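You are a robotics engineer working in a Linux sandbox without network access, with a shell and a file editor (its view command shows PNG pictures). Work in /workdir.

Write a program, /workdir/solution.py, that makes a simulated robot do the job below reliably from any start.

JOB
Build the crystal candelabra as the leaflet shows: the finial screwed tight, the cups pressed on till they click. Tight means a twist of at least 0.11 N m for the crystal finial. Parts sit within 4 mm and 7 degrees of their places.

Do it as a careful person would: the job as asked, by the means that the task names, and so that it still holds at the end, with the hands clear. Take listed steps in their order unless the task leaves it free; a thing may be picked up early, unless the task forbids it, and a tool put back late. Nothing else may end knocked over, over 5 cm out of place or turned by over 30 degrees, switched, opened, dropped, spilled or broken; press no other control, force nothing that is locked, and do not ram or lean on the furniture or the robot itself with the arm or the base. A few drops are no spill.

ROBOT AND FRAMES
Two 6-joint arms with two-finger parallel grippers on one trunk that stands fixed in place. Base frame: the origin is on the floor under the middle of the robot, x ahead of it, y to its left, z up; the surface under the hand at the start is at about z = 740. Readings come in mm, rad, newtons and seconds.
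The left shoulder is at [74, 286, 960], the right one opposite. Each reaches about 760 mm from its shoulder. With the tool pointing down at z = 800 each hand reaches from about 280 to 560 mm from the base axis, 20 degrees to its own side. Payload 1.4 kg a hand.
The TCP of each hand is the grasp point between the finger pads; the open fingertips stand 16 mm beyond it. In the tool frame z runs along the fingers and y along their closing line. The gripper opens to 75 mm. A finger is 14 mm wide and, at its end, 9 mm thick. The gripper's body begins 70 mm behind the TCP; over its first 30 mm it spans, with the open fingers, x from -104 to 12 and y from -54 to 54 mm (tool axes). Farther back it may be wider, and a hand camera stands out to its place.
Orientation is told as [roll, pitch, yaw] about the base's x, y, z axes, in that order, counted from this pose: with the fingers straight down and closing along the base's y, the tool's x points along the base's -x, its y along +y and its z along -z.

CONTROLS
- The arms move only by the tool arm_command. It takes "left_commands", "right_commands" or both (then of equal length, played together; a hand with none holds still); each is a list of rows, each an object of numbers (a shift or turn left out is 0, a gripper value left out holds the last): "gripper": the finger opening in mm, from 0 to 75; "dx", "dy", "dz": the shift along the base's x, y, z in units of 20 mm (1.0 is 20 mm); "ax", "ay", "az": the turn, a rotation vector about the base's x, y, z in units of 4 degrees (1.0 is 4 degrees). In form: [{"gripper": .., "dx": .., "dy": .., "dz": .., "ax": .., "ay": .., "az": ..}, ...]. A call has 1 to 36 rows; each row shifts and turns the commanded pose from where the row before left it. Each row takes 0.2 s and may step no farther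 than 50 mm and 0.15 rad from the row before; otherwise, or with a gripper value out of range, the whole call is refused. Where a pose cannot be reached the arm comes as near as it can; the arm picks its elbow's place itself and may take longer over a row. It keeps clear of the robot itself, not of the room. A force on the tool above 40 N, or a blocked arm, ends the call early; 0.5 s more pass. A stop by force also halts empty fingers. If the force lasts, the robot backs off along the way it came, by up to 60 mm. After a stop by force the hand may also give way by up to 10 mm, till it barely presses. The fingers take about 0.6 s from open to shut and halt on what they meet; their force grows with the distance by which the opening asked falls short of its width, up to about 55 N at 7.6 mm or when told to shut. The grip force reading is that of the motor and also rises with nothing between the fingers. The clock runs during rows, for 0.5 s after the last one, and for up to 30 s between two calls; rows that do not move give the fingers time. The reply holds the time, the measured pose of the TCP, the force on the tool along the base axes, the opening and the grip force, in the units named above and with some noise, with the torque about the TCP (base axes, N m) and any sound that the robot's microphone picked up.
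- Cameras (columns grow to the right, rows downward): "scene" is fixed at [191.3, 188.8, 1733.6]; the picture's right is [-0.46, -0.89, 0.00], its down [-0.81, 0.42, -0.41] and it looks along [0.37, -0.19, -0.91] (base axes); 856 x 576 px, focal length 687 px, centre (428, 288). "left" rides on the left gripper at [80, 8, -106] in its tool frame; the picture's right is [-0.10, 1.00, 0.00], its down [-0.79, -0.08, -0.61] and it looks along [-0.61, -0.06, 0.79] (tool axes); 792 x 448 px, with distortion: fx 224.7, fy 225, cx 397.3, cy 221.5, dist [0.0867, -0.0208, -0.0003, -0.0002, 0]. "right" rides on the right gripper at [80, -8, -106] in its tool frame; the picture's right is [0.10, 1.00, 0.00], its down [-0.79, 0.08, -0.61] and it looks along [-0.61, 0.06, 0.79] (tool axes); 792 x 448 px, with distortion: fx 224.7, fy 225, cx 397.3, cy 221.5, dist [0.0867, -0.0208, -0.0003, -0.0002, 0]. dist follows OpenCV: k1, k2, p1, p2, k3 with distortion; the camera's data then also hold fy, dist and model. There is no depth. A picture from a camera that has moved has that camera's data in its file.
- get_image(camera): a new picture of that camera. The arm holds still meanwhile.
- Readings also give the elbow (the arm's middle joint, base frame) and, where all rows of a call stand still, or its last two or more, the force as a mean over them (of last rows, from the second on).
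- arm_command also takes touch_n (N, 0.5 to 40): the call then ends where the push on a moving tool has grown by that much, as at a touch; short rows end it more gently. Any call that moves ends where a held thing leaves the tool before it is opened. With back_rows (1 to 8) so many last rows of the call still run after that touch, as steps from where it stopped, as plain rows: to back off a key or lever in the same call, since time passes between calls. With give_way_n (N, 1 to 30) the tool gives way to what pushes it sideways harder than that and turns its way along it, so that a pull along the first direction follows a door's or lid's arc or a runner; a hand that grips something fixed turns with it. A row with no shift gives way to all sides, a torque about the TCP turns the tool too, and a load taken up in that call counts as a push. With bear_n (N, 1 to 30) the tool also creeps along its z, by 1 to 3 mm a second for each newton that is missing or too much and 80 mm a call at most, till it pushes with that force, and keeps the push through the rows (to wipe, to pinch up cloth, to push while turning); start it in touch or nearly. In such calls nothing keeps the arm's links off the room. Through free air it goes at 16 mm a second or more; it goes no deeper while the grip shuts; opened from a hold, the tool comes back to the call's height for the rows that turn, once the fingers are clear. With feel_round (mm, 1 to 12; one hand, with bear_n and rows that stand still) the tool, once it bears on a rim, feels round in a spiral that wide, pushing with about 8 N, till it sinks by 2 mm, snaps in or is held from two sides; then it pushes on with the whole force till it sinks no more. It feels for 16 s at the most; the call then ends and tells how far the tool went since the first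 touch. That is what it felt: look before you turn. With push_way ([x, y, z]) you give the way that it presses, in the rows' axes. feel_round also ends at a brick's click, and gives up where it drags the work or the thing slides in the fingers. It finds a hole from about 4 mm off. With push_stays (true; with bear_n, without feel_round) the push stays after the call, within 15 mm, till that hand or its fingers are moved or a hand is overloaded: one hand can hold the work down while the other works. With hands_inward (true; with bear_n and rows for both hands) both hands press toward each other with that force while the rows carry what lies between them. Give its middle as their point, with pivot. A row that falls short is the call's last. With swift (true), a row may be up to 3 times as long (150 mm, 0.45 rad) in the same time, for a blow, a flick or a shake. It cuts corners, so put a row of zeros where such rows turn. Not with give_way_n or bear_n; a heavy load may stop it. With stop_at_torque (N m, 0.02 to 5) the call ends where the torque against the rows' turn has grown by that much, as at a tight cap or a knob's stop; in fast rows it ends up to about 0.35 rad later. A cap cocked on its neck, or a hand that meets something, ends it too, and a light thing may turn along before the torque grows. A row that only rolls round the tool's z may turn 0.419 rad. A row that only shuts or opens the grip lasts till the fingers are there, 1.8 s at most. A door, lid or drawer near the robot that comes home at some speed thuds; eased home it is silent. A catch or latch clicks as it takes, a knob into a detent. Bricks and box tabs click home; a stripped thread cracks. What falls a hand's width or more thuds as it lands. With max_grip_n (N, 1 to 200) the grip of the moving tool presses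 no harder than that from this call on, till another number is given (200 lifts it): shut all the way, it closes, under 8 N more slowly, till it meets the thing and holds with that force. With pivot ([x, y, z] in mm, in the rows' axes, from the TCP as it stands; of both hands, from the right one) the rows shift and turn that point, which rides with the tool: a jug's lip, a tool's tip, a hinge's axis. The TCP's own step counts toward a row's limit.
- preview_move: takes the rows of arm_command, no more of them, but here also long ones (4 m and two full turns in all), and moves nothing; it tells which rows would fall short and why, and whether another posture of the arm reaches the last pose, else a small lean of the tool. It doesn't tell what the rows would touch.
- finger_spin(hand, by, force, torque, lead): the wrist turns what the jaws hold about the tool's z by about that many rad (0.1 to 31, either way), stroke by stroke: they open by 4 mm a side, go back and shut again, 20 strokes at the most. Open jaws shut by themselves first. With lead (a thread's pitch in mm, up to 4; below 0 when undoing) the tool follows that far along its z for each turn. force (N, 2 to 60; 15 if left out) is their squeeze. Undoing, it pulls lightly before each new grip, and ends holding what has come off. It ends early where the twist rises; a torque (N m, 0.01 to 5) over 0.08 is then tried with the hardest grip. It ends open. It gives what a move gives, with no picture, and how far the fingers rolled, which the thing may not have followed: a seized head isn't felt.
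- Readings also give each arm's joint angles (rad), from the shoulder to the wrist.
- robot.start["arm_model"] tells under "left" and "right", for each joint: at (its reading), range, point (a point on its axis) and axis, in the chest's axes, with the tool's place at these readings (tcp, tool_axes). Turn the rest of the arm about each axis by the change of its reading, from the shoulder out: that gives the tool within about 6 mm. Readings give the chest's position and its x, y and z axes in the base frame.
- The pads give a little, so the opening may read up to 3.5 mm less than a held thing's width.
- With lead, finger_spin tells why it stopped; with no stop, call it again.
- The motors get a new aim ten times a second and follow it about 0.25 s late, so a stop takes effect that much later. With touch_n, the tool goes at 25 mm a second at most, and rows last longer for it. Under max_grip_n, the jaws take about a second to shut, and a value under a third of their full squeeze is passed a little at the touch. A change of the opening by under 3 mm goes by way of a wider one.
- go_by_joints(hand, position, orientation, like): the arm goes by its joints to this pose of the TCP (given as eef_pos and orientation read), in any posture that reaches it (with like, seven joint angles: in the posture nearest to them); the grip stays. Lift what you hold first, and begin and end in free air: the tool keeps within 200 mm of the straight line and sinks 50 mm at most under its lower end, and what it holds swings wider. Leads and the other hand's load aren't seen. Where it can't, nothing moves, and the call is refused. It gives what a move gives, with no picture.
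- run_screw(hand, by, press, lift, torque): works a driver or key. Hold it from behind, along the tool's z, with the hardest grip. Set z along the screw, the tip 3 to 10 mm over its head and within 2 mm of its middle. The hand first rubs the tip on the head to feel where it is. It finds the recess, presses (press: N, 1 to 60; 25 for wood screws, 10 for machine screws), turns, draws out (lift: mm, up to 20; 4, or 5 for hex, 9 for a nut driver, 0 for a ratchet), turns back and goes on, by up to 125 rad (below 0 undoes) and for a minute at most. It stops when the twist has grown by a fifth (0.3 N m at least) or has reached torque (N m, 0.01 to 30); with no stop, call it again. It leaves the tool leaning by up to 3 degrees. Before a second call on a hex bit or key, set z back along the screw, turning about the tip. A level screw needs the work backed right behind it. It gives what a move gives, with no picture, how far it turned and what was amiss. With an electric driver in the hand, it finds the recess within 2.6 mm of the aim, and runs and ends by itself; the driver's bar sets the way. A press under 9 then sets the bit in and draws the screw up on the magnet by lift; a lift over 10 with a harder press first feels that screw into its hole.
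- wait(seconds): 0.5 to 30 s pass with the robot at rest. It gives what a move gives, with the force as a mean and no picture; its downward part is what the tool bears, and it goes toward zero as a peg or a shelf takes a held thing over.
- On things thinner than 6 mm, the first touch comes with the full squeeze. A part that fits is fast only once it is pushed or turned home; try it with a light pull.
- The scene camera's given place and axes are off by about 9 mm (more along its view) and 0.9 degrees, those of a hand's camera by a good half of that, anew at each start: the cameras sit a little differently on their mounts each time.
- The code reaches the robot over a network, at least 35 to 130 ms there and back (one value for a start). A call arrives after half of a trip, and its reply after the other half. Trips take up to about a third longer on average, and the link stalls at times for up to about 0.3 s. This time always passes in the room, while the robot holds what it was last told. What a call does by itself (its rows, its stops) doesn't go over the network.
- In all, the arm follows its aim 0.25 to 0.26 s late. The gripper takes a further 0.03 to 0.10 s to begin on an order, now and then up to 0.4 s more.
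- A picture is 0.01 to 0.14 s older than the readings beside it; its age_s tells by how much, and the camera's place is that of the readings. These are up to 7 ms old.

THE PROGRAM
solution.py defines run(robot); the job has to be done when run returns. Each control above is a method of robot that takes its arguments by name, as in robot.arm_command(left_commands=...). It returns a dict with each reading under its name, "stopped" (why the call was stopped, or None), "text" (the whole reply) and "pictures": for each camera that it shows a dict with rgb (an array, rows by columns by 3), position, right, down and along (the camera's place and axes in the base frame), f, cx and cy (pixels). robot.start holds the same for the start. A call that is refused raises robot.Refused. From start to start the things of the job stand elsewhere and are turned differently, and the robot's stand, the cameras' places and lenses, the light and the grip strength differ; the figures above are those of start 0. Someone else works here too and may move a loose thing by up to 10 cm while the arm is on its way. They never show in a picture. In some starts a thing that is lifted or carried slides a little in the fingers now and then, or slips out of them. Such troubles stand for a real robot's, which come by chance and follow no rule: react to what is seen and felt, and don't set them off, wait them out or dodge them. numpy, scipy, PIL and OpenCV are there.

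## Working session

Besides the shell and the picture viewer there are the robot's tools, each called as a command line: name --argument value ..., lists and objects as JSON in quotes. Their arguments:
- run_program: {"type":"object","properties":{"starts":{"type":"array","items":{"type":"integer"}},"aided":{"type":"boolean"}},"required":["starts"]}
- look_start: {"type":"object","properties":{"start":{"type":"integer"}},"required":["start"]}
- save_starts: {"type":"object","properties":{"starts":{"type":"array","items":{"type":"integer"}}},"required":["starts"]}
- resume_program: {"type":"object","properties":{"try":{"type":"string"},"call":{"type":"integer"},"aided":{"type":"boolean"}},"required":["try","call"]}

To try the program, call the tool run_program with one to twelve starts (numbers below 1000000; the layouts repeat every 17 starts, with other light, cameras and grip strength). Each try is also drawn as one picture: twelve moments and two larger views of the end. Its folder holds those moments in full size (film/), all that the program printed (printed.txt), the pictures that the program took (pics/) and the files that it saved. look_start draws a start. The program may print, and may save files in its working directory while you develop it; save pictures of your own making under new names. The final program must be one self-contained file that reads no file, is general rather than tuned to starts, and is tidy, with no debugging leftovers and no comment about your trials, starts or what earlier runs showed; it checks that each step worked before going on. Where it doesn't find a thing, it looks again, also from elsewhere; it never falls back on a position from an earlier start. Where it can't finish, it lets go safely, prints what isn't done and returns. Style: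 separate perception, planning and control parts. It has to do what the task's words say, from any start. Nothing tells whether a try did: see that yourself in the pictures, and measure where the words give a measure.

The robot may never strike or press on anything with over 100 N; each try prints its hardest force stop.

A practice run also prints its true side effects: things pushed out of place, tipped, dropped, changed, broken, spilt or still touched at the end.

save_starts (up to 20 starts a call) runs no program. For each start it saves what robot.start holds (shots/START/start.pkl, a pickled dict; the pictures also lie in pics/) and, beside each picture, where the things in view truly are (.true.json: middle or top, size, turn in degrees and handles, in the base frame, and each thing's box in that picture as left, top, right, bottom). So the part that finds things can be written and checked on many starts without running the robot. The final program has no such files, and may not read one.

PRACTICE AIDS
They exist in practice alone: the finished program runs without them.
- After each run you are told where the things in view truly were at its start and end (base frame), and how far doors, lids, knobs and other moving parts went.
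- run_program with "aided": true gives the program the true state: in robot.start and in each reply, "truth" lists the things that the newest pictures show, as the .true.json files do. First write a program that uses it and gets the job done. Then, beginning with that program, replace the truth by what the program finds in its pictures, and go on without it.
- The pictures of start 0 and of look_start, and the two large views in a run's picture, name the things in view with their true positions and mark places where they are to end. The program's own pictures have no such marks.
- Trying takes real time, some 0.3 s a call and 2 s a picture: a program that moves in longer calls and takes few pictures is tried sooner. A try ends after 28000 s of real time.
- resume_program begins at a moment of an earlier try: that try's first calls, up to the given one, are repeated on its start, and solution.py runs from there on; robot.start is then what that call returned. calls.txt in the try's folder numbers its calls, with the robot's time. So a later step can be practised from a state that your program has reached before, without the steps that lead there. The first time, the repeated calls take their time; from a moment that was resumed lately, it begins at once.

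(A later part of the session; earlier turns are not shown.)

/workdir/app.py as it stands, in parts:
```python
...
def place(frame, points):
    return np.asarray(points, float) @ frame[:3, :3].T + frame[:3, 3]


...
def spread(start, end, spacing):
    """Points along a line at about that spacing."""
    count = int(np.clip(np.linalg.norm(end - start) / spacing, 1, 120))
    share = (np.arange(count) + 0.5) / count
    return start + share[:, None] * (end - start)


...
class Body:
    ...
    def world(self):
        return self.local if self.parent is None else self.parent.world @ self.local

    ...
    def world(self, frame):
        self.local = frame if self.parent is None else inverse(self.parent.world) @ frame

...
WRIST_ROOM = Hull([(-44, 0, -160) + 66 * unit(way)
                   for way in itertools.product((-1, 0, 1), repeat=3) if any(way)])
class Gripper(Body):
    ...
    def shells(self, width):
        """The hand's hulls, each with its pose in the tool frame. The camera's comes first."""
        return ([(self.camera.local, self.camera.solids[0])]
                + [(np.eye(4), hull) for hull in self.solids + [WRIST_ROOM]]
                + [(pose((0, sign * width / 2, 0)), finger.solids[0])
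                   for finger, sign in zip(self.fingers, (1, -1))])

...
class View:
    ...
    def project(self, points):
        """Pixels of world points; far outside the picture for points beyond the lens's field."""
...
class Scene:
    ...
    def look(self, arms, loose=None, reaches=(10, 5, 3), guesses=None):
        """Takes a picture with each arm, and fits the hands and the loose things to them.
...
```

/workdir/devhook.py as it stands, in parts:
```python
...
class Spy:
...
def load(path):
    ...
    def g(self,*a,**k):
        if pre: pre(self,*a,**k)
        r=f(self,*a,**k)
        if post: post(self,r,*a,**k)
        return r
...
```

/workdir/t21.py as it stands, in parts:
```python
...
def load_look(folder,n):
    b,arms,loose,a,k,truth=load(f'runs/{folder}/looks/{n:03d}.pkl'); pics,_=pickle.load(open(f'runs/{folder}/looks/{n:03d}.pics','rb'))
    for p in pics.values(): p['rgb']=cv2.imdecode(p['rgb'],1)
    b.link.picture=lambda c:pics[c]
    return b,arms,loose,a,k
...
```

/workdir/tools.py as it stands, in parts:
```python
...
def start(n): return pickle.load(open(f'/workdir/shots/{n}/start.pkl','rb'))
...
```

run_program --starts '[5000,5001,5002,5003,5004,5005,5006,5007,5008,5009,5010,5011]' --aided false

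```text
start 5000: the program ran to its end; ended at 1244 s after 733 calls; force stops 0; side effects: none; picture: runs/037_start5000/film.png
truly, at the start (base frame, mm): candelabra foot middle [490.0, -17.0, 838.0], turned -89.0 degrees; crystal ball bead middle [382.0, 282.0, 765.0], turned -89.0 degrees; rhinestone spacer middle [383.0, 207.0, 754.0], turned -89.0 degrees; pink barrel bead middle [384.0, 137.0, 770.0], turned -89.0 degrees; candelabra crown middle [533.0, 218.0, 770.0], turned -44.0 degrees; pink crystal drop middle [531.0, -162.0, 797.0], turned -89.0 degrees; white taper candle middle [606.0, -161.0, 811.0], turned -89.0 degrees; pink crystal drop middle [532.0, -217.0, 797.0], turned -89.0 degrees; white taper candle middle [607.0, -216.0, 811.0], turned -89.0 degrees; pink crystal drop middle [532.0, -272.0, 797.0], turned -89.0 degrees; white taper candle middle [607.0, -271.0, 811.0], turned -89.0 degrees; pink crystal drop middle [533.0, -327.0, 797.0], turned -89.0 degrees; white taper candle middle [608.0, -326.0, 811.0], turned -89.0 degrees; crystal finial middle [380.0, -243.0, 767.0], turned -179.0 degrees; candle cup middle [451.0, -163.0, 764.0], turned -179.0 degrees; candle cup middle [452.0, -218.0, 764.0], turned -179.0 degrees
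truly, at the end (base frame, mm): candelabra foot middle [488.0, -18.0, 838.0], turned -93.0 degrees; crystal ball bead middle [489.0, -17.0, 799.0], turned -114.0 degrees; rhinestone spacer middle [488.0, -18.0, 822.0], turned -80.0 degrees; pink barrel bead middle [488.0, -18.0, 851.0], turned -104.0 degrees; candelabra crown middle [488.0, -17.0, 894.0], turned -92.0 degrees; pink crystal drop middle [532.0, 24.0, 883.0], turned -95.0 degrees; white taper candle middle [573.0, -20.0, 966.0], turned -86.0 degrees; pink crystal drop middle [532.0, -61.0, 883.0], turned -36.0 degrees; white taper candle middle [490.0, 68.0, 966.0], turned -34.0 degrees; pink crystal drop middle [446.0, 27.0, 883.0], turned -64.0 degrees; white taper candle middle [485.0, -102.0, 966.0], turned -54.0 degrees; pink crystal drop middle [445.0, -61.0, 883.0], turned -65.0 degrees; white taper candle middle [403.0, -15.0, 966.0], turned -47.0 degrees; crystal finial middle [488.0, -18.0, 936.0], turned 156.0 degrees; candle cup middle [573.0, -20.0, 915.0], turned 131.0 degrees; candle cup middle [490.0, 68.0, 915.0], turned 137.0 degrees
A step did not work: the rhinestone spacer is not seen where it was.
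The candelabra is built.

start 5001: the program ran to its end; ended at 1137 s after 697 calls; force stops 0; side effects: none; picture: runs/037_start5001/film.png
truly, at the start (base frame, mm): candelabra foot middle [495.0, -5.0, 838.0], turned -90.0 degrees; crystal ball bead middle [390.0, 295.0, 765.0], turned -90.0 degrees; rhinestone spacer middle [390.0, 220.0, 754.0], turned -90.0 degrees; pink barrel bead middle [390.0, 150.0, 770.0], turned -90.0 degrees; candelabra crown middle [540.0, 230.0, 770.0], turned -45.0 degrees; pink crystal drop middle [535.0, -150.0, 797.0], turned -90.0 degrees; white taper candle middle [610.0, -150.0, 811.0], turned -90.0 degrees; pink crystal drop middle [535.0, -205.0, 797.0], turned -90.0 degrees; white taper candle middle [610.0, -205.0, 811.0], turned -90.0 degrees; pink crystal drop middle [535.0, -260.0, 797.0], turned -90.0 degrees; white taper candle middle [610.0, -260.0, 811.0], turned -90.0 degrees; pink crystal drop middle [535.0, -315.0, 797.0], turned -90.0 degrees; white taper candle middle [610.0, -315.0, 811.0], turned -90.0 degrees; crystal finial middle [383.0, -230.0, 767.0], turned 180.0 degrees; candle cup middle [455.0, -150.0, 764.0], turned 180.0 degrees; candle cup middle [455.0, -205.0, 764.0], turned 180.0 degrees
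truly, at the end (base frame, mm): candelabra foot middle [496.0, -5.0, 838.0], turned -94.0 degrees; crystal ball bead middle [496.0, -5.0, 799.0], turned -114.0 degrees; rhinestone spacer middle [496.0, -5.0, 822.0], turned -86.0 degrees; pink barrel bead middle [496.0, -6.0, 851.0], turned -104.0 degrees; candelabra crown middle [496.0, -6.0, 894.0], turned -92.0 degrees; pink crystal drop middle [542.0, 36.0, 883.0], turned -108.0 degrees; white taper candle middle [581.0, -9.0, 966.0], turned -41.0 degrees; pink crystal drop middle [540.0, -52.0, 883.0], turned -39.0 degrees; white taper candle middle [499.0, 79.0, 966.0], turned -47.0 degrees; pink crystal drop middle [455.0, 39.0, 883.0], turned -66.0 degrees; white taper candle middle [493.0, -91.0, 966.0], turned -32.0 degrees; pink crystal drop middle [452.0, -49.0, 883.0], turned -67.0 degrees; white taper candle middle [411.0, -3.0, 966.0], turned -48.0 degrees; crystal finial middle [496.0, -5.0, 936.0], turned 155.0 degrees; candle cup middle [581.0, -9.0, 915.0], turned 171.0 degrees; candle cup middle [499.0, 79.0, 915.0], turned 174.0 degrees
The candelabra is built.

start 5002: the program ran to its end; ended at 1159 s after 686 calls; force stops 0; side effects: none; picture: runs/037_start5002/film.png
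truly, at the start (base frame, mm): candelabra foot middle [494.0, -3.0, 838.0], turned -89.0 degrees; crystal ball bead middle [383.0, 295.0, 765.0], turned -89.0 degrees; rhinestone spacer middle [385.0, 220.0, 754.0], turned -89.0 degrees; pink barrel bead middle [386.0, 150.0, 770.0], turned -89.0 degrees; candelabra crown middle [535.0, 233.0, 770.0], turned -44.0 degrees; pink crystal drop middle [536.0, -147.0, 797.0], turned -89.0 degrees; white taper candle middle [611.0, -146.0, 811.0], turned -89.0 degrees; pink crystal drop middle [537.0, -202.0, 797.0], turned -89.0 degrees; white taper candle middle [612.0, -201.0, 811.0], turned -89.0 degrees; pink crystal drop middle [538.0, -257.0, 797.0], turned -89.0 degrees; white taper candle middle [613.0, -256.0, 811.0], turned -89.0 degrees; pink crystal drop middle [539.0, -312.0, 797.0], turned -89.0 degrees; white taper candle middle [614.0, -311.0, 811.0], turned -89.0 degrees; crystal finial middle [386.0, -230.0, 767.0], turned -179.0 degrees; candle cup middle [456.0, -149.0, 764.0], turned -179.0 degrees; candle cup middle [457.0, -204.0, 764.0], turned -179.0 degrees
truly, at the end (base frame, mm): candelabra foot middle [494.0, -4.0, 838.0], turned -93.0 degrees; crystal ball bead middle [494.0, -4.0, 799.0], turned -115.0 degrees; rhinestone spacer middle [494.0, -3.0, 822.0], turned -115.0 degrees; pink barrel bead middle [494.0, -4.0, 851.0], turned -105.0 degrees; candelabra crown middle [494.0, -4.0, 894.0], turned -92.0 degrees; pink crystal drop middle [540.0, 41.0, 883.0], turned -105.0 degrees; white taper candle middle [497.0, 81.0, 966.0], turned -74.0 degrees; pink crystal drop middle [538.0, -47.0, 883.0], turned -35.0 degrees; white taper candle middle [579.0, -6.0, 966.0], turned -57.0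 degrees; pink crystal drop middle [453.0, 43.0, 883.0], turned -62.0 degrees; white taper candle middle [492.0, -89.0, 966.0], turned -31.0 degrees; pink crystal drop middle [451.0, -45.0, 883.0], turned -65.0 degrees; white taper candle middle [409.0, -1.0, 966.0], turned -47.0 degrees; crystal finial middle [494.0, -4.0, 936.0], turned 126.0 degrees; candle cup middle [579.0, -6.0, 915.0], turned 130.0 degrees; candle cup middle [496.0, 81.0, 915.0], turned 173.0 degrees
A step did not work: the crystal finial has been moved.
A step did not work: the crystal finial has been moved.
The candelabra is built.

start 5003: the program ran to its end; ended at 1167 s after 700 calls; force stops 0; side effects: none; picture: runs/037_start5003/film.png
truly, at the start (base frame, mm): candelabra foot middle [495.0, -5.0, 838.0], turned -90.0 degrees; crystal ball bead middle [390.0, 295.0, 765.0], turned -90.0 degrees; rhinestone spacer middle [390.0, 220.0, 754.0], turned -90.0 degrees; pink barrel bead middle [390.0, 150.0, 770.0], turned -90.0 degrees; candelabra crown middle [540.0, 230.0, 770.0], turned -45.0 degrees; pink crystal drop middle [535.0, -150.0, 797.0], turned -90.0 degrees; white taper candle middle [610.0, -150.0, 811.0], turned -90.0 degrees; pink crystal drop middle [535.0, -205.0, 797.0], turned -90.0 degrees; white taper candle middle [610.0, -205.0, 811.0], turned -90.0 degrees; pink crystal drop middle [535.0, -260.0, 797.0], turned -90.0 degrees; white taper candle middle [610.0, -260.0, 811.0], turned -90.0 degrees; pink crystal drop middle [535.0, -315.0, 797.0], turned -90.0 degrees; white taper candle middle [610.0, -315.0, 811.0], turned -90.0 degrees; crystal finial middle [383.0, -230.0, 767.0], turned 180.0 degrees; candle cup middle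 [455.0, -150.0, 764.0], turned 180.0 degrees; candle cup middle [455.0, -205.0, 764.0], turned 180.0 degrees
truly, at the end (base frame, mm): candelabra foot middle [494.0, -6.0, 838.0], turned -93.0 degrees; crystal ball bead middle [493.0, -6.0, 799.0], turned -116.0 degrees; rhinestone spacer middle [494.0, -6.0, 822.0], turned -90.0 degrees; pink barrel bead middle [494.0, -6.0, 851.0], turned -104.0 degrees; candelabra crown middle [494.0, -6.0, 894.0], turned -92.0 degrees; pink crystal drop middle [537.0, -51.0, 883.0], turned -92.0 degrees; white taper candle middle [579.0, -8.0, 966.0], turned -87.0 degrees; pink crystal drop middle [540.0, 37.0, 883.0], turned -53.0 degrees; white taper candle middle [491.0, -91.0, 966.0], turned -50.0 degrees; pink crystal drop middle [449.0, -48.0, 883.0], turned -50.0 degrees; white taper candle middle [497.0, 79.0, 966.0], turned -16.0 degrees; pink crystal drop middle [453.0, 40.0, 883.0], turned -69.0 degrees; white taper candle middle [410.0, -3.0, 966.0], turned -60.0 degrees; crystal finial middle [494.0, -6.0, 936.0], turned 157.0 degrees; candle cup middle [579.0, -9.0, 915.0], turned 117.0 degrees; candle cup middle [491.0, -91.0, 915.0], turned 157.0 degrees
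The candelabra is built.

start 5004: the program ran to its end; ended at 1160 s after 642 calls; force stops 0; side effects: none; picture: runs/037_start5004/film.png
truly, at the start (base frame, mm): candelabra foot middle [495.0, -5.0, 838.0], turned -90.0 degrees; crystal ball bead middle [390.0, 295.0, 765.0], turned -90.0 degrees; rhinestone spacer middle [390.0, 220.0, 754.0], turned -90.0 degrees; pink barrel bead middle [390.0, 150.0, 770.0], turned -90.0 degrees; candelabra crown middle [540.0, 230.0, 770.0], turned -45.0 degrees; pink crystal drop middle [535.0, -150.0, 797.0], turned -90.0 degrees; white taper candle middle [610.0, -150.0, 811.0], turned -90.0 degrees; pink crystal drop middle [535.0, -205.0, 797.0], turned -90.0 degrees; white taper candle middle [610.0, -205.0, 811.0], turned -90.0 degrees; pink crystal drop middle [535.0, -260.0, 797.0], turned -90.0 degrees; white taper candle middle [610.0, -260.0, 811.0], turned -90.0 degrees; pink crystal drop middle [535.0, -315.0, 797.0], turned -90.0 degrees; white taper candle middle [610.0, -315.0, 811.0], turned -90.0 degrees; crystal finial middle [383.0, -230.0, 767.0], turned 180.0 degrees; candle cup middle [455.0, -150.0, 764.0], turned 180.0 degrees; candle cup middle [455.0, -205.0, 764.0], turned 180.0 degrees
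truly, at the end (base frame, mm): candelabra foot middle [494.0, -7.0, 838.0], turned -94.0 degrees; crystal ball bead middle [493.0, -7.0, 799.0], turned -115.0 degrees; rhinestone spacer middle [493.0, -7.0, 822.0], turned -115.0 degrees; pink barrel bead middle [494.0, -7.0, 851.0], turned -106.0 degrees; candelabra crown middle [494.0, -7.0, 894.0], turned -93.0 degrees; pink crystal drop middle [540.0, 36.0, 883.0], turned -107.0 degrees; white taper candle middle [499.0, 78.0, 966.0], turned -60.0 degrees; pink crystal drop middle [535.0, -54.0, 883.0], turned -49.0 degrees; white taper candle middle [579.0, -12.0, 966.0], turned -58.0 degrees; pink crystal drop middle [454.0, 39.0, 883.0], turned -65.0 degrees; white taper candle middle [490.0, -92.0, 966.0], turned -32.0 degrees; pink crystal drop middle [449.0, -47.0, 883.0], turned -66.0 degrees; white taper candle middle [410.0, -2.0, 966.0], turned -60.0 degrees; crystal finial middle [494.0, -7.0, 936.0], turned 158.0 degrees; candle cup middle [579.0, -12.0, 915.0], turned 153.0 degrees; candle cup middle [499.0, 78.0, 915.0], turned 172.0 degrees
The candelabra is built.

start 5005: the program ran to its end; ended at 1240 s after 747 calls; force stops 0; side effects: none; picture: runs/037_start5005/film.png
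truly, at the start (base frame, mm): candelabra foot middle [495.0, -5.0, 838.0], turned -90.0 degrees; crystal ball bead middle [390.0, 295.0, 765.0], turned -90.0 degrees; rhinestone spacer middle [390.0, 220.0, 754.0], turned -90.0 degrees; pink barrel bead middle [390.0, 150.0, 770.0], turned -90.0 degrees; candelabra crown middle [540.0, 230.0, 770.0], turned -45.0 degrees; pink crystal drop middle [535.0, -150.0, 797.0], turned -90.0 degrees; white taper candle middle [610.0, -150.0, 811.0], turned -90.0 degrees; pink crystal drop middle [535.0, -205.0, 797.0], turned -90.0 degrees; white taper candle middle [610.0, -205.0, 811.0], turned -90.0 degrees; pink crystal drop middle [535.0, -260.0, 797.0], turned -90.0 degrees; white taper candle middle [610.0, -260.0, 811.0], turned -90.0 degrees; pink crystal drop middle [535.0, -315.0, 797.0], turned -90.0 degrees; white taper candle middle [610.0, -315.0, 811.0], turned -90.0 degrees; crystal finial middle [383.0, -230.0, 767.0], turned 180.0 degrees; candle cup middle [455.0, -150.0, 764.0], turned 180.0 degrees; candle cup middle [455.0, -205.0, 764.0], turned 180.0 degrees
truly, at the end (base frame, mm): candelabra foot middle [495.0, -4.0, 838.0], turned -96.0 degrees; crystal ball bead middle [495.0, -4.0, 799.0], turned -117.0 degrees; rhinestone spacer middle [495.0, -4.0, 822.0], turned -116.0 degrees; pink barrel bead middle [495.0, -4.0, 851.0], turned -106.0 degrees; candelabra crown middle [495.0, -4.0, 894.0], turned -94.0 degrees; pink crystal drop middle [541.0, 39.0, 883.0], turned -106.0 degrees; white taper candle middle [580.0, -10.0, 966.0], turned -64.0 degrees; pink crystal drop middle [535.0, -49.0, 883.0], turned -48.0 degrees; white taper candle middle [501.0, 81.0, 966.0], turned -35.0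 degrees; pink crystal drop middle [455.0, 43.0, 883.0], turned -64.0 degrees; white taper candle middle [489.0, -89.0, 966.0], turned -43.0 degrees; pink crystal drop middle [447.0, -44.0, 883.0], turned -65.0 degrees; white taper candle middle [410.0, 2.0, 966.0], turned -58.0 degrees; crystal finial middle [495.0, -4.0, 936.0], turned 154.0 degrees; candle cup middle [580.0, -10.0, 915.0], turned 130.0 degrees; candle cup middle [501.0, 81.0, 915.0], turned 172.0 degrees
A step did not work: the candle cup has been moved.
The candelabra is built.

start 5006: the program ran to its end; ended at 1116 s after 673 calls; force stops 0; side effects: none; picture: runs/037_start5006/film.png
truly, at the start (base frame, mm): candelabra foot middle [495.0, -5.0, 838.0], turned -90.0 degrees; crystal ball bead middle [390.0, 295.0, 765.0], turned -90.0 degrees; rhinestone spacer middle [390.0, 220.0, 754.0], turned -90.0 degrees; pink barrel bead middle [390.0, 150.0, 770.0], turned -90.0 degrees; candelabra crown middle [540.0, 230.0, 770.0], turned -45.0 degrees; pink crystal drop middle [535.0, -150.0, 797.0], turned -90.0 degrees; white taper candle middle [610.0, -150.0, 811.0], turned -90.0 degrees; pink crystal drop middle [535.0, -205.0, 797.0], turned -90.0 degrees; white taper candle middle [610.0, -205.0, 811.0], turned -90.0 degrees; pink crystal drop middle [535.0, -260.0, 797.0], turned -90.0 degrees; white taper candle middle [610.0, -260.0, 811.0], turned -90.0 degrees; pink crystal drop middle [535.0, -315.0, 797.0], turned -90.0 degrees; white taper candle middle [610.0, -315.0, 811.0], turned -90.0 degrees; crystal finial middle [383.0, -230.0, 767.0], turned 180.0 degrees; candle cup middle [455.0, -150.0, 764.0], turned 180.0 degrees; candle cup middle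 [455.0, -205.0, 764.0], turned 180.0 degrees
truly, at the end (base frame, mm): candelabra foot middle [494.0, -8.0, 838.0], turned -97.0 degrees; crystal ball bead middle [493.0, -8.0, 799.0], turned -118.0 degrees; rhinestone spacer middle [494.0, -9.0, 822.0], turned -93.0 degrees; pink barrel bead middle [493.0, -8.0, 851.0], turned -106.0 degrees; candelabra crown middle [494.0, -9.0, 894.0], turned -95.0 degrees; pink crystal drop middle [540.0, 32.0, 883.0], turned -107.0 degrees; white taper candle middle [501.0, 76.0, 966.0], turned -64.0 degrees; pink crystal drop middle [532.0, -56.0, 883.0], turned -49.0 degrees; white taper candle middle [578.0, -16.0, 966.0], turned -59.0 degrees; pink crystal drop middle [455.0, 39.0, 883.0], turned -64.0 degrees; white taper candle middle [486.0, -93.0, 966.0], turned -32.0 degrees; pink crystal drop middle [448.0, -48.0, 883.0], turned -65.0 degrees; white taper candle middle [409.0, -1.0, 966.0], turned -59.0 degrees; crystal finial middle [494.0, -8.0, 936.0], turned 159.0 degrees; candle cup middle [578.0, -16.0, 915.0], turned 117.0 degrees; candle cup middle [501.0, 76.0, 915.0], turned 172.0 degrees
The candelabra is built.

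start 5007: the program ran to its end; ended at 1121 s after 667 calls; force stops 0; side effects: none; picture: runs/037_start5007/film.png
truly, at the start (base frame, mm): candelabra foot middle [491.0, -18.0, 838.0], turned -90.0 degrees; crystal ball bead middle [385.0, 282.0, 765.0], turned -90.0 degrees; rhinestone spacer middle [385.0, 207.0, 754.0], turned -90.0 degrees; pink barrel bead middle [385.0, 137.0, 770.0], turned -90.0 degrees; candelabra crown middle [535.0, 217.0, 770.0], turned -45.0 degrees; pink crystal drop middle [531.0, -163.0, 797.0], turned -90.0 degrees; white taper candle middle [606.0, -163.0, 811.0], turned -90.0 degrees; pink crystal drop middle [531.0, -218.0, 797.0], turned -90.0 degrees; white taper candle middle [606.0, -218.0, 811.0], turned -90.0 degrees; pink crystal drop middle [532.0, -273.0, 797.0], turned -90.0 degrees; white taper candle middle [607.0, -273.0, 811.0], turned -90.0 degrees; pink crystal drop middle [532.0, -328.0, 797.0], turned -90.0 degrees; white taper candle middle [607.0, -328.0, 811.0], turned -90.0 degrees; crystal finial middle [379.0, -243.0, 767.0], turned -180.0 degrees; candle cup middle [451.0, -163.0, 764.0], turned -180.0 degrees; candle cup middle [451.0, -218.0, 764.0], turned -180.0 degrees
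truly, at the end (base frame, mm): candelabra foot middle [492.0, -16.0, 838.0], turned -94.0 degrees; crystal ball bead middle [492.0, -16.0, 799.0], turned -115.0 degrees; rhinestone spacer middle [491.0, -16.0, 822.0], turned -88.0 degrees; pink barrel bead middle [492.0, -16.0, 851.0], turned -104.0 degrees; candelabra crown middle [492.0, -16.0, 894.0], turned -92.0 degrees; pink crystal drop middle [536.0, 28.0, 883.0], turned -106.0 degrees; white taper candle middle [489.0, -101.0, 966.0], turned -79.0 degrees; pink crystal drop middle [534.0, -61.0, 883.0], turned -35.0 degrees; white taper candle middle [577.0, -19.0, 966.0], turned -81.0 degrees; pink crystal drop middle [446.0, -59.0, 883.0], turned -47.0 degrees; white taper candle middle [495.0, 69.0, 966.0], turned -27.0 degrees; pink crystal drop middle [449.0, 29.0, 883.0], turned -67.0 degrees; white taper candle middle [407.0, -13.0, 966.0], turned -58.0 degrees; crystal finial middle [492.0, -16.0, 936.0], turned 155.0 degrees; candle cup middle [577.0, -19.0, 915.0], turned 143.0 degrees; candle cup middle [489.0, -101.0, 915.0], turned 158.0 degrees
The candelabra is built.

start 5008: the program ran to its end; ended at 1132 s after 665 calls; force stops 0; side effects: none; picture: runs/037_start5008/film.png
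truly, at the start (base frame, mm): candelabra foot middle [490.0, -21.0, 838.0], turned -91.0 degrees; crystal ball bead middle [392.0, 281.0, 765.0], turned -91.0 degrees; rhinestone spacer middle [390.0, 206.0, 754.0], turned -91.0 degrees; pink barrel bead middle [388.0, 136.0, 770.0], turned -91.0 degrees; candelabra crown middle [540.0, 213.0, 770.0], turned -46.0 degrees; pink crystal drop middle [526.0, -167.0, 797.0], turned -91.0 degrees; white taper candle middle [601.0, -169.0, 811.0], turned -91.0 degrees; pink crystal drop middle [525.0, -222.0, 797.0], turned -91.0 degrees; white taper candle middle [600.0, -224.0, 811.0], turned -91.0 degrees; pink crystal drop middle [524.0, -277.0, 797.0], turned -91.0 degrees; white taper candle middle [599.0, -279.0, 811.0], turned -91.0 degrees; pink crystal drop middle [522.0, -332.0, 797.0], turned -91.0 degrees; white taper candle middle [597.0, -334.0, 811.0], turned -91.0 degrees; crystal finial middle [372.0, -243.0, 767.0], turned 179.0 degrees; candle cup middle [446.0, -165.0, 764.0], turned 179.0 degrees; candle cup middle [445.0, -220.0, 764.0], turned 179.0 degrees
truly, at the end (base frame, mm): candelabra foot middle [488.0, -20.0, 838.0], turned -96.0 degrees; crystal ball bead middle [488.0, -20.0, 799.0], turned -117.0 degrees; rhinestone spacer middle [488.0, -19.0, 822.0], turned -92.0 degrees; pink barrel bead middle [489.0, -20.0, 851.0], turned -107.0 degrees; candelabra crown middle [489.0, -20.0, 894.0], turned -95.0 degrees; pink crystal drop middle [537.0, 21.0, 883.0], turned -109.0 degrees; white taper candle middle [574.0, -26.0, 966.0], turned -64.0 degrees; pink crystal drop middle [530.0, -66.0, 883.0], turned -38.0 degrees; white taper candle middle [496.0, 65.0, 966.0], turned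 -34.0 degrees; pink crystal drop middle [450.0, 28.0, 883.0], turned -64.0 degrees; white taper candle middle [482.0, -104.0, 966.0], turned -44.0 degrees; pink crystal drop middle [443.0, -58.0, 883.0], turned -65.0 degrees; white taper candle middle [404.0, -12.0, 966.0], turned -59.0 degrees; crystal finial middle [488.0, -20.0, 936.0], turned 154.0 degrees; candle cup middle [573.0, -27.0, 915.0], turned 153.0 degrees; candle cup middle [496.0, 65.0, 915.0], turned 173.0 degrees
The candelabra is built.

start 5009: the program ran to its end; ended at 1453 s after 662 calls; force stops 0; side effects: none; picture: runs/037_start5009/film.png
truly, at the start (base frame, mm): candelabra foot middle [495.0, -5.0, 838.0], turned -90.0 degrees; crystal ball bead middle [390.0, 295.0, 765.0], turned -90.0 degrees; rhinestone spacer middle [390.0, 220.0, 754.0], turned -90.0 degrees; pink barrel bead middle [390.0, 150.0, 770.0], turned -90.0 degrees; candelabra crown middle [540.0, 230.0, 770.0], turned -45.0 degrees; pink crystal drop middle [535.0, -150.0, 797.0], turned -90.0 degrees; white taper candle middle [610.0, -150.0, 811.0], turned -90.0 degrees; pink crystal drop middle [535.0, -205.0, 797.0], turned -90.0 degrees; white taper candle middle [610.0, -205.0, 811.0], turned -90.0 degrees; pink crystal drop middle [535.0, -260.0, 797.0], turned -90.0 degrees; white taper candle middle [610.0, -260.0, 811.0], turned -90.0 degrees; pink crystal drop middle [535.0, -315.0, 797.0], turned -90.0 degrees; white taper candle middle [610.0, -315.0, 811.0], turned -90.0 degrees; crystal finial middle [383.0, -230.0, 767.0], turned 180.0 degrees; candle cup middle [455.0, -150.0, 764.0], turned 180.0 degrees; candle cup middle [455.0, -205.0, 764.0], turned 180.0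 degrees
truly, at the end (base frame, mm): candelabra foot middle [493.0, -5.0, 838.0], turned -94.0 degrees; crystal ball bead middle [492.0, -5.0, 799.0], turned -115.0 degrees; rhinestone spacer middle [492.0, -5.0, 822.0], turned -113.0 degrees; pink barrel bead middle [493.0, -5.0, 851.0], turned -105.0 degrees; candelabra crown middle [493.0, -5.0, 894.0], turned -92.0 degrees; pink crystal drop middle [537.0, 38.0, 883.0], turned -107.0 degrees; white taper candle middle [609.0, -150.0, 811.0], turned -90.0 degrees; pink crystal drop middle [535.0, -50.0, 883.0], turned -48.0 degrees; white taper candle middle [609.0, -205.0, 811.0], turned -90.0 degrees; pink crystal drop middle [451.0, 40.0, 883.0], turned -63.0 degrees; white taper candle middle [609.0, -260.0, 811.0], turned -90.0 degrees; pink crystal drop middle [448.0, -46.0, 883.0], turned -65.0 degrees; white taper candle middle [609.0, -315.0, 811.0], turned -90.0 degrees; crystal finial middle [493.0, -5.0, 936.0], turned 156.0 degrees; candle cup middle [462.0, -92.0, 764.0], turned 179.0 degrees; candle cup middle [578.0, -8.0, 915.0], turned 125.0 degrees
A step did not work: the candle cup is not seen where it was.
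A step did not work: no hand can take the candle cup.
A step did not work: no hand can take the candle cup.
A step did not work: no hand can take the candle cup.
A step did not work: the left hand stopped: left hand out of reach, approached as far as the arm can: row 9 (row 9: the arm would meet the other arm; short by 4.0 mm and 0.0 rad).
A step did not work: the candle cup is not seen where it was.
A step did not work: no hand can take the candle cup.
A step did not work: no hand can take the candle cup.
A step did not work: no hand can take the candle cup.
A step did not work: the candle cup is not seen where it was.
Stopping: too many steps did not work.
Not done: candle cup, white taper candle, white taper candle, white taper candle, white taper candle.

start 5010: the program ran to its end; ended at 1177 s after 696 calls; force stops 0; side effects: none; picture: runs/037_start5010/film.png
truly, at the start (base frame, mm): candelabra foot middle [495.0, -5.0, 838.0], turned -90.0 degrees; crystal ball bead middle [390.0, 295.0, 765.0], turned -90.0 degrees; rhinestone spacer middle [390.0, 220.0, 754.0], turned -90.0 degrees; pink barrel bead middle [390.0, 150.0, 770.0], turned -90.0 degrees; candelabra crown middle [540.0, 230.0, 770.0], turned -45.0 degrees; pink crystal drop middle [535.0, -150.0, 797.0], turned -90.0 degrees; white taper candle middle [610.0, -150.0, 811.0], turned -90.0 degrees; pink crystal drop middle [535.0, -205.0, 797.0], turned -90.0 degrees; white taper candle middle [610.0, -205.0, 811.0], turned -90.0 degrees; pink crystal drop middle [535.0, -260.0, 797.0], turned -90.0 degrees; white taper candle middle [610.0, -260.0, 811.0], turned -90.0 degrees; pink crystal drop middle [535.0, -315.0, 797.0], turned -90.0 degrees; white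 taper candle middle [610.0, -315.0, 811.0], turned -90.0 degrees; crystal finial middle [383.0, -230.0, 767.0], turned 180.0 degrees; candle cup middle [455.0, -150.0, 764.0], turned 180.0 degrees; candle cup middle [455.0, -205.0, 764.0], turned 180.0 degrees
truly, at the end (base frame, mm): candelabra foot middle [494.0, -5.0, 838.0], turned -94.0 degrees; crystal ball bead middle [494.0, -5.0, 799.0], turned -115.0 degrees; rhinestone spacer middle [494.0, -5.0, 822.0], turned -115.0 degrees; pink barrel bead middle [494.0, -5.0, 851.0], turned -105.0 degrees; candelabra crown middle [494.0, -5.0, 894.0], turned -92.0 degrees; pink crystal drop middle [540.0, 36.0, 883.0], turned -108.0 degrees; white taper candle middle [498.0, 80.0, 966.0], turned -75.0 degrees; pink crystal drop middle [535.0, -50.0, 883.0], turned -37.0 degrees; white taper candle middle [579.0, -8.0, 966.0], turned -54.0 degrees; pink crystal drop middle [453.0, 41.0, 883.0], turned -52.0 degrees; white taper candle middle [491.0, -90.0, 966.0], turned -32.0 degrees; pink crystal drop middle [450.0, -47.0, 883.0], turned -66.0 degrees; white taper candle middle [409.0, -2.0, 966.0], turned -60.0 degrees; crystal finial middle [494.0, -5.0, 936.0], turned 154.0 degrees; candle cup middle [579.0, -8.0, 915.0], turned 154.0 degrees; candle cup middle [497.0, 80.0, 915.0], turned 137.0 degrees
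The candelabra is built.

start 5011: the program ran to its end; ended at 1188 s after 700 calls; force stops 0; side effects: none; picture: runs/037_start5011/film.png
truly, at the start (base frame, mm): candelabra foot middle [495.0, -5.0, 838.0], turned -90.0 degrees; crystal ball bead middle [390.0, 295.0, 765.0], turned -90.0 degrees; rhinestone spacer middle [390.0, 220.0, 754.0], turned -90.0 degrees; pink barrel bead middle [390.0, 150.0, 770.0], turned -90.0 degrees; candelabra crown middle [540.0, 230.0, 770.0], turned -45.0 degrees; pink crystal drop middle [535.0, -150.0, 797.0], turned -90.0 degrees; white taper candle middle [610.0, -150.0, 811.0], turned -90.0 degrees; pink crystal drop middle [535.0, -205.0, 797.0], turned -90.0 degrees; white taper candle middle [610.0, -205.0, 811.0], turned -90.0 degrees; pink crystal drop middle [535.0, -260.0, 797.0], turned -90.0 degrees; white taper candle middle [610.0, -260.0, 811.0], turned -90.0 degrees; pink crystal drop middle [535.0, -315.0, 797.0], turned -90.0 degrees; white taper candle middle [610.0, -315.0, 811.0], turned -90.0 degrees; crystal finial middle [383.0, -230.0, 767.0], turned 180.0 degrees; candle cup middle [455.0, -150.0, 764.0], turned 180.0 degrees; candle cup middle [455.0, -205.0, 764.0], turned 180.0 degrees
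truly, at the end (base frame, mm): candelabra foot middle [493.0, -5.0, 838.0], turned -94.0 degrees; crystal ball bead middle [493.0, -5.0, 799.0], turned -115.0 degrees; rhinestone spacer middle [493.0, -5.0, 822.0], turned -115.0 degrees; pink barrel bead middle [493.0, -5.0, 851.0], turned -106.0 degrees; candelabra crown middle [493.0, -5.0, 894.0], turned -92.0 degrees; pink crystal drop middle [539.0, 38.0, 883.0], turned -108.0 degrees; white taper candle middle [578.0, -9.0, 966.0], turned -65.0 degrees; pink crystal drop middle [536.0, -49.0, 883.0], turned -37.0 degrees; white taper candle middle [496.0, 79.0, 966.0], turned -35.0 degrees; pink crystal drop middle [452.0, 41.0, 883.0], turned -64.0 degrees; white taper candle middle [489.0, -90.0, 966.0], turned -32.0 degrees; pink crystal drop middle [449.0, -47.0, 883.0], turned -66.0 degrees; white taper candle middle [408.0, -2.0, 966.0], turned -59.0 degrees; crystal finial middle [493.0, -5.0, 936.0], turned 155.0 degrees; candle cup middle [578.0, -9.0, 915.0], turned 141.0 degrees; candle cup middle [496.0, 80.0, 915.0], turned 171.0 degrees
The candelabra is built.
```

```bash
cd /workdir; cp solution.py /tmp/solution_037.py; cp -r src /tmp/src_037; ls runs/037_start5009 runs/037_start5009/film; ls runs/037_start5009/pics | tail -5; df -h /workdir | tail -1; du -sh runs/*5009
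```

```text
runs/037_start5009:
calls.txt
film
film.png
pics
printed.txt
solution.py

runs/037_start5009/film:
00_0s.png
01_62s.png
02_104s.png
03_150s.png
04_211s.png
05_302s.png
06_474s.png
07_661s.png
08_891s.png
09_1062s.png
10_1266s.png
11_1453s.png
711_right.png
713_right.json
713_right.png
716_left.json
716_left.png
/dev/vda        252G  8.1G   74G  10% /
92M	runs/037_start5009
```

View /workdir/runs/037_start5009/film.png

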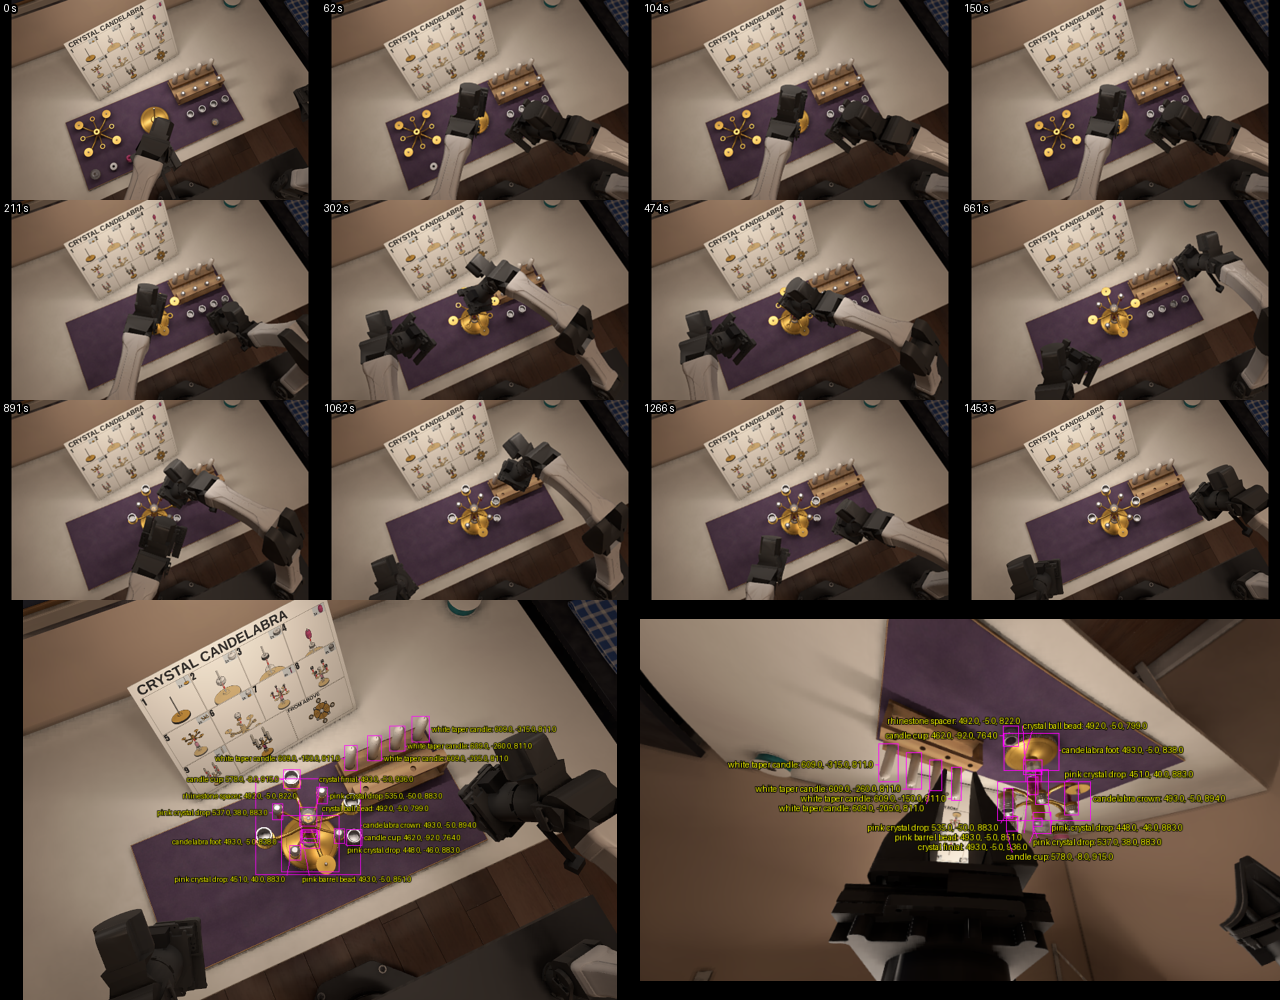

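```bash
cd /workdir; cat t13.py; echo ------; cat t21.py; echo -----; ls runs | tail -40; ls runs/036_start200 runs/036_start200/looks | head -60; python3 - <<'E'
import pickle
s=pickle.load(open('shots/0/start.pkl','rb')) if __import__('os').path.exists('shots/0/start.pkl') else None
print(s['arm_model']['right'])
E
```

```text
# offline: plan the handling of a part lying anywhere
from devhook import *
def fake_move(self,poses,pace=30,grip=None,push=0,corners=False,**k):
    for h in poses:
        for g in between(self.gripper.world,h,60):
            if self._solve(g)[1] is None: raise Trouble('unreachable in move')
            teleport(self,g)
    if grip is not None: self.set_grip(grip)
def fake_grip(self,w,**k):
    self.link.readings[self.side+'_width']=w if w else S['kind'].width; self.refresh()
Arm.move=fake_move; Arm.set_grip=fake_grip; Arm.steer=lambda self,b,goal,*a:teleport(self,shifted(self.gripper.world,goal-b.position))
Handler.locate=lambda *a:None; Handler.observe=lambda *a:1
story=[]
def search(self):
    for p in list(self.scene.missing):
        k=p.kind; a=p.world[:3,2]; lean=min(list(k.rests)+([np.pi-r for r in k.rests] if k in BEADS else []),key=lambda r:abs(r-lean_of(p.world))); c=place(p.world,UP*k.height/2)
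        p.world=upright(c[0],c[1],self.scene.level,np.arctan2(a[1],a[0]))@k.resting(lean); self.scene.missing.remove(p)
        story.append(f'rest{lean/DEG:.0f}@{c[0]:.0f},{c[1]:.0f},az{np.arctan2(a[1],a[0])/DEG:.0f}')
    for arm in self.arms: self.park(arm)
Handler.search=search; app.print=lambda *a:None
import devhook; devhook.say=devhook.log=lambda *a:None
_ct=choose_taking
def ct(sc,parts):
    r=_ct(sc,parts)
    if r is None: raise Trouble('no hand can take')
    y,t=np.degrees(yaw_and_tilt(r.poses[-1])); S['kind']=r.part.kind
    story.append(f"{r.arm.side[0]}(y{y:.0f},t{t:.0f},th{yaw_and_tilt(r.grip)[1]/DEG:.0f}{',back' if r.way_out[2]<.9 else ''}{',narrow' if r.opening<r.part.kind.width+15 else ''}{',OTHER' if r.part not in parts else ''})"); return r
app.choose_taking=ct
def case(kind,lean,x,y,az):
    f={BALL:'8_stock',SPACER:'37_bead',BARREL:'67_spacer',FINIAL:'127_crown',DROP:'329_drop'}.get(kind,'372_trouble')
    b=S['b']=load(f'runs/026_start1/state_{f}.pkl'); sc=b.scene; S['kind']=kind; story.clear()
    def fill(k,keep):
        for s in sorted([s for s in sc.seats if s.kind is k],key=lambda s:-np.linalg.norm(s.point()[:2]))[:4-keep]:
            p=min(sc.spares(k),key=lambda t:np.linalg.norm(t.position[:2])); p.rest_on(s.bearer,s.local); p.fixed=k is CUP
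    if kind is CUP: fill(CUP,1)
    if kind is CANDLE: fill(CUP,0); fill(CANDLE,1)
    for arm in b.arms: teleport(arm,park_pose(arm))
    p=sc.spares(kind)[0]; p.rest_on(None); p.world=upright(x,y,sc.level,az*DEG)@kind.resting(lean*DEG)
    if crowded(p,[t for t in sc.things if t is not p]): return None
    t=time.process_time()
    try: b.fetch(sc.unfinished()[0]); r='OK  '
    except (Trouble,Impasse) as e: r='FAIL'; story.append(str(e))
    print(r,kind.name.split()[-1],lean,(x,y),'az',az,'cpu%.0f'%(time.process_time()-t),*story,flush=True); return r
if __name__=='__main__':
    rng=np.random.default_rng(int(sys.argv[1]))
    for kind in (CUP,DROP,CANDLE,FINIAL,BARREL,CUP,DROP,CANDLE)*int(sys.argv[2]):
        while 1:
            u=rng.uniform(); src={CUP:(455,-230),DROP:(480,-230),CANDLE:(480,-230),FINIAL:(383,-230),BARREL:(390,150)}[kind]
            x,y=(np.array(src)*(1-u)+u*np.array([450,-30])+rng.normal(0,25,2)).round().astype(int).tolist()
            if case(kind,round(rng.choice(kind.rests)/DEG),x,y,int(rng.integers(-180,180))): break
------
# replays a look
import sys,pickle,time,devhook
from devhook import *
def load_look(folder,n):
    b,arms,loose,a,k,truth=load(f'runs/{folder}/looks/{n:03d}.pkl'); pics,_=pickle.load(open(f'runs/{folder}/looks/{n:03d}.pics','rb'))
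    for p in pics.values(): p['rgb']=cv2.imdecode(p['rgb'],1)
    b.link.picture=lambda c:pics[c]
    return b,arms,loose,a,k
if __name__=='__main__':
    b,arms,loose,a,k=load_look(sys.argv[1],int(sys.argv[2])); sc=b.scene
    print([x.doubt()/U for x in arms]); pred=[x.gripper.world for x in arms]
    v=sc.views(arms); o0=[Outline(x,[sc.mat]+sc.things,sc.hands()) for x in v]; [o.search(3) for o in o0]; ims=[paint(o) for o in o0]
    t=time.process_time(); out=sc.look(arms,loose,*a,**k)
    print([(round(o.quality(),2),difference(x.gripper.world,p)/U) for o,x,p in zip(out,arms,pred)],time.process_time()-t)
    cv2.imwrite('tmp/a.png',cv2.resize(np.vstack(ims+[paint(o) for o in out]),None,fx=.6,fy=.6,interpolation=cv2.INTER_AREA)[...,::-1])
-----
032_start116
032_start119
032_start121
033_start0
034_start200
034_start201
034_start202
034_start203
034_start204
034_start205
034_start206
034_start207
034_start208
034_start209
034_start210
034_start211
036_start200
036_start201
036_start202
036_start203
036_start204
036_start205
036_start206
036_start207
036_start208
036_start209
036_start210
036_start211
037_start5000
037_start5001
037_start5002
037_start5003
037_start5004
037_start5005
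037_start5006
037_start5007
037_start5008
037_start5009
037_start5010
037_start5011
runs/036_start200:
calls.txt
dev.log
film
film.png
looks
pics
printed.txt
replies.pkl
solution.py
state_118_crown.pkl
state_317_finial.pkl
state_347_drop.pkl
state_374_drop.pkl
state_37_bead.pkl
state_401_drop.pkl
state_427_drop.pkl
state_454_cup.pkl
state_456_trouble.pkl
state_459_trouble.pkl
state_491_cup.pkl
state_518_cup.pkl
state_548_cup.pkl
state_572_candle.pkl
state_597_candle.pkl
state_621_candle.pkl
state_63_spacer.pkl
state_646_candle.pkl
state_661_end.pkl
state_91_bead.pkl

runs/036_start200/looks:
001.jpg
001.pics
001.pkl
002.jpg
002.pics
002.pkl
003.jpg
003.pics
003.pkl
004.jpg
004.pics
004.pkl
005.jpg
005.pics
005.pkl
006.jpg
006.pics
006.pkl
007.jpg
007.pics
007.pkl
008.jpg
008.pics
008.pkl
009.jpg
009.pics
009.pkl
010.jpg
{'at': [0.23824, 0.17977, 0.0, 1.49278, 1.4673, 1.56608, 0.23736], 'range': [[-2.58309, 3.01942], [-1.53589, 2.05949], [0.0, 0.0], [0.03491, 3.05433], [-1.53589, 1.53589], [0.03491, 3.10669], [-2.05949, 2.05949]], 'point': [[60.0, -300.0, -40.9], [79.4, -295.3, 0.0], [79.4, -295.3, 0.0], [125.3, -284.1, 259.7], [368.0, -225.2, 294.6], [406.6, -215.8, 220.6], [368.2, -225.0, 185.3]], 'axis': [[0.0, 0.0, 1.0], [-0.236, 0.9718, 0.0], [0.0, 0.0, 0.0], [-0.236, 0.9718, 0.0], [-0.236, 0.9718, 0.0], [-0.9718, -0.236, -0.0019], [0.0007, 0.005, -1.0]], 'slides': [False, False, False, False, False, False, False], 'tcp': [324.3, -224.4, 54.2], 'tool_axes': [[-1.0, -0.0009, -0.0007], [-0.0009, 1.0, 0.005], [0.0007, 0.005, -1.0]]}
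```

```bash
cd /workdir; export OMP_NUM_THREADS=1 OPENBLAS_NUM_THREADS=1; cat > t22.py <<'E'
# draws the other hand's hulls in a watcher's picture
from t21 import *
ims=[]
for spec in sys.argv[1:]:
    f,n=spec.split(':'); b,arms,loose,a,k=load_look(f,int(n)); sc=b.scene; out=sc.look(arms,loose,*a,**k)
    o=[o for o,x in zip(out,arms) if x is not b.worker][0]; v=o.view; g=b.worker.gripper
    im=np.clip(255*(v.rgb/255)**.5,0,255).astype(np.uint8); im=cv2.resize(im,None,fx=2,fy=2,interpolation=cv2.INTER_CUBIC)
    for i,(fr,h) in enumerate(g.shells(b.worker.width)):
        if h is WRIST_ROOM: continue
        for e in h.edges:
            p=v.project(place(g.world@fr,spread(h.corners[e[0]],h.corners[e[1]],2)))
            for u,w in p:
                if u>-100: cv2.circle(im,(int(u*2),int(w*2)),1,[(255,0,0),(0,255,0),(0,200,255),(255,255,0),0,(255,0,255),(255,0,255)][i],-1)
    ims.append(im[::-1,::-1])
cv2.imwrite('tmp/a.png',np.vstack(ims)[...,::-1])
E
grep -n "LOOK.* l q.* r q" runs/036_start200/dev.log | cut -c1-60 | head -70 | awk '{print $3}' | tr '\n' ' '; grep "##" runs/036_start200/dev.log | grep -v "enter\|twist\|pick" | head -30; python3 t22.py 036_start200:9 036_start200:70
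```

```text
7 8 9 12 13 14 17 18 19 22 23 24 27 28 74 77 78 79 82 83 84 87 88 89 92 93 94 97 98 99 104 105 106 109 110 111 114 115 116 119 120 121 124 125 126 129 130 131 134 135 136 ## stock [] [('foot', [497.0, -8.0, 745.0], 0), ('rack', [539.0, -236.0, 745.0], 0), ('bead', [391.0, 291.0, 745.0], 0), ('spacer', [392.0, 217.0, 745.0], 0), ('bead', [392.0, 147.0, 745.0], 0), ('crown', [542.0, 227.0, 745.0], 0), ('finial', [385.0, -233.0, 745.0], 0), ('drop', [538.0, -318.0, 758.0], 0), ('drop', [538.0, -208.0, 758.0], 0), ('drop', [538.0, -263.0, 758.0], 0), ('drop', [538.0, -152.0, 758.0], 0), ('cup', [458.0, -263.0, 745.0], 0), ('cup', [459.0, -318.0, 745.0], 0), ('cup', [458.0, -153.0, 745.0], 0), ('cup', [458.0, -208.0, 745.0], 0), ('candle', [613.0, -208.0, 754.0], 1), ('candle', [613.0, -263.0, 754.0], 1), ('candle', [613.0, -318.0, 754.0], 1), ('candle', [613.0, -153.0, 754.0], 0)]
## bead l t45 c37 80s in5
## spacer l t45 c63 122s in5
## bead l t46 c91 163s in7
## crown l t35 c118 202s in6
## finial r t39 c317 584s in18
## drop r t41 c347 638s in11
## drop r t36 c374 678s in5
## drop r t35 c401 723s in5
## drop r t35 c427 766s in5
## cup r t40 c454 810s in6
## follow candle cup [ 452.  -214.2  745.5] True [ 425.  -220.1  745.5]
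## A step did not work: the candle cup has been moved.
## follow candle cup [ 435.4 -230.5  745.5] True [ 387.2 -234.8  745.5]
## A step did not work: the candle cup has been moved.
## cup r t36 c491 873s in10
## cup r t30 c518 914s in5
## cup r t31 c548 956s in9
## candle r t56 c572 1000s in5
## candle r t49 c597 1040s in6
## candle r t56 c621 1078s in5
## candle r t50 c646 1121s in6
## stock [] []
## The candelabra is built.
## checkpoint end call 661 t 1166.1 real 3245
```

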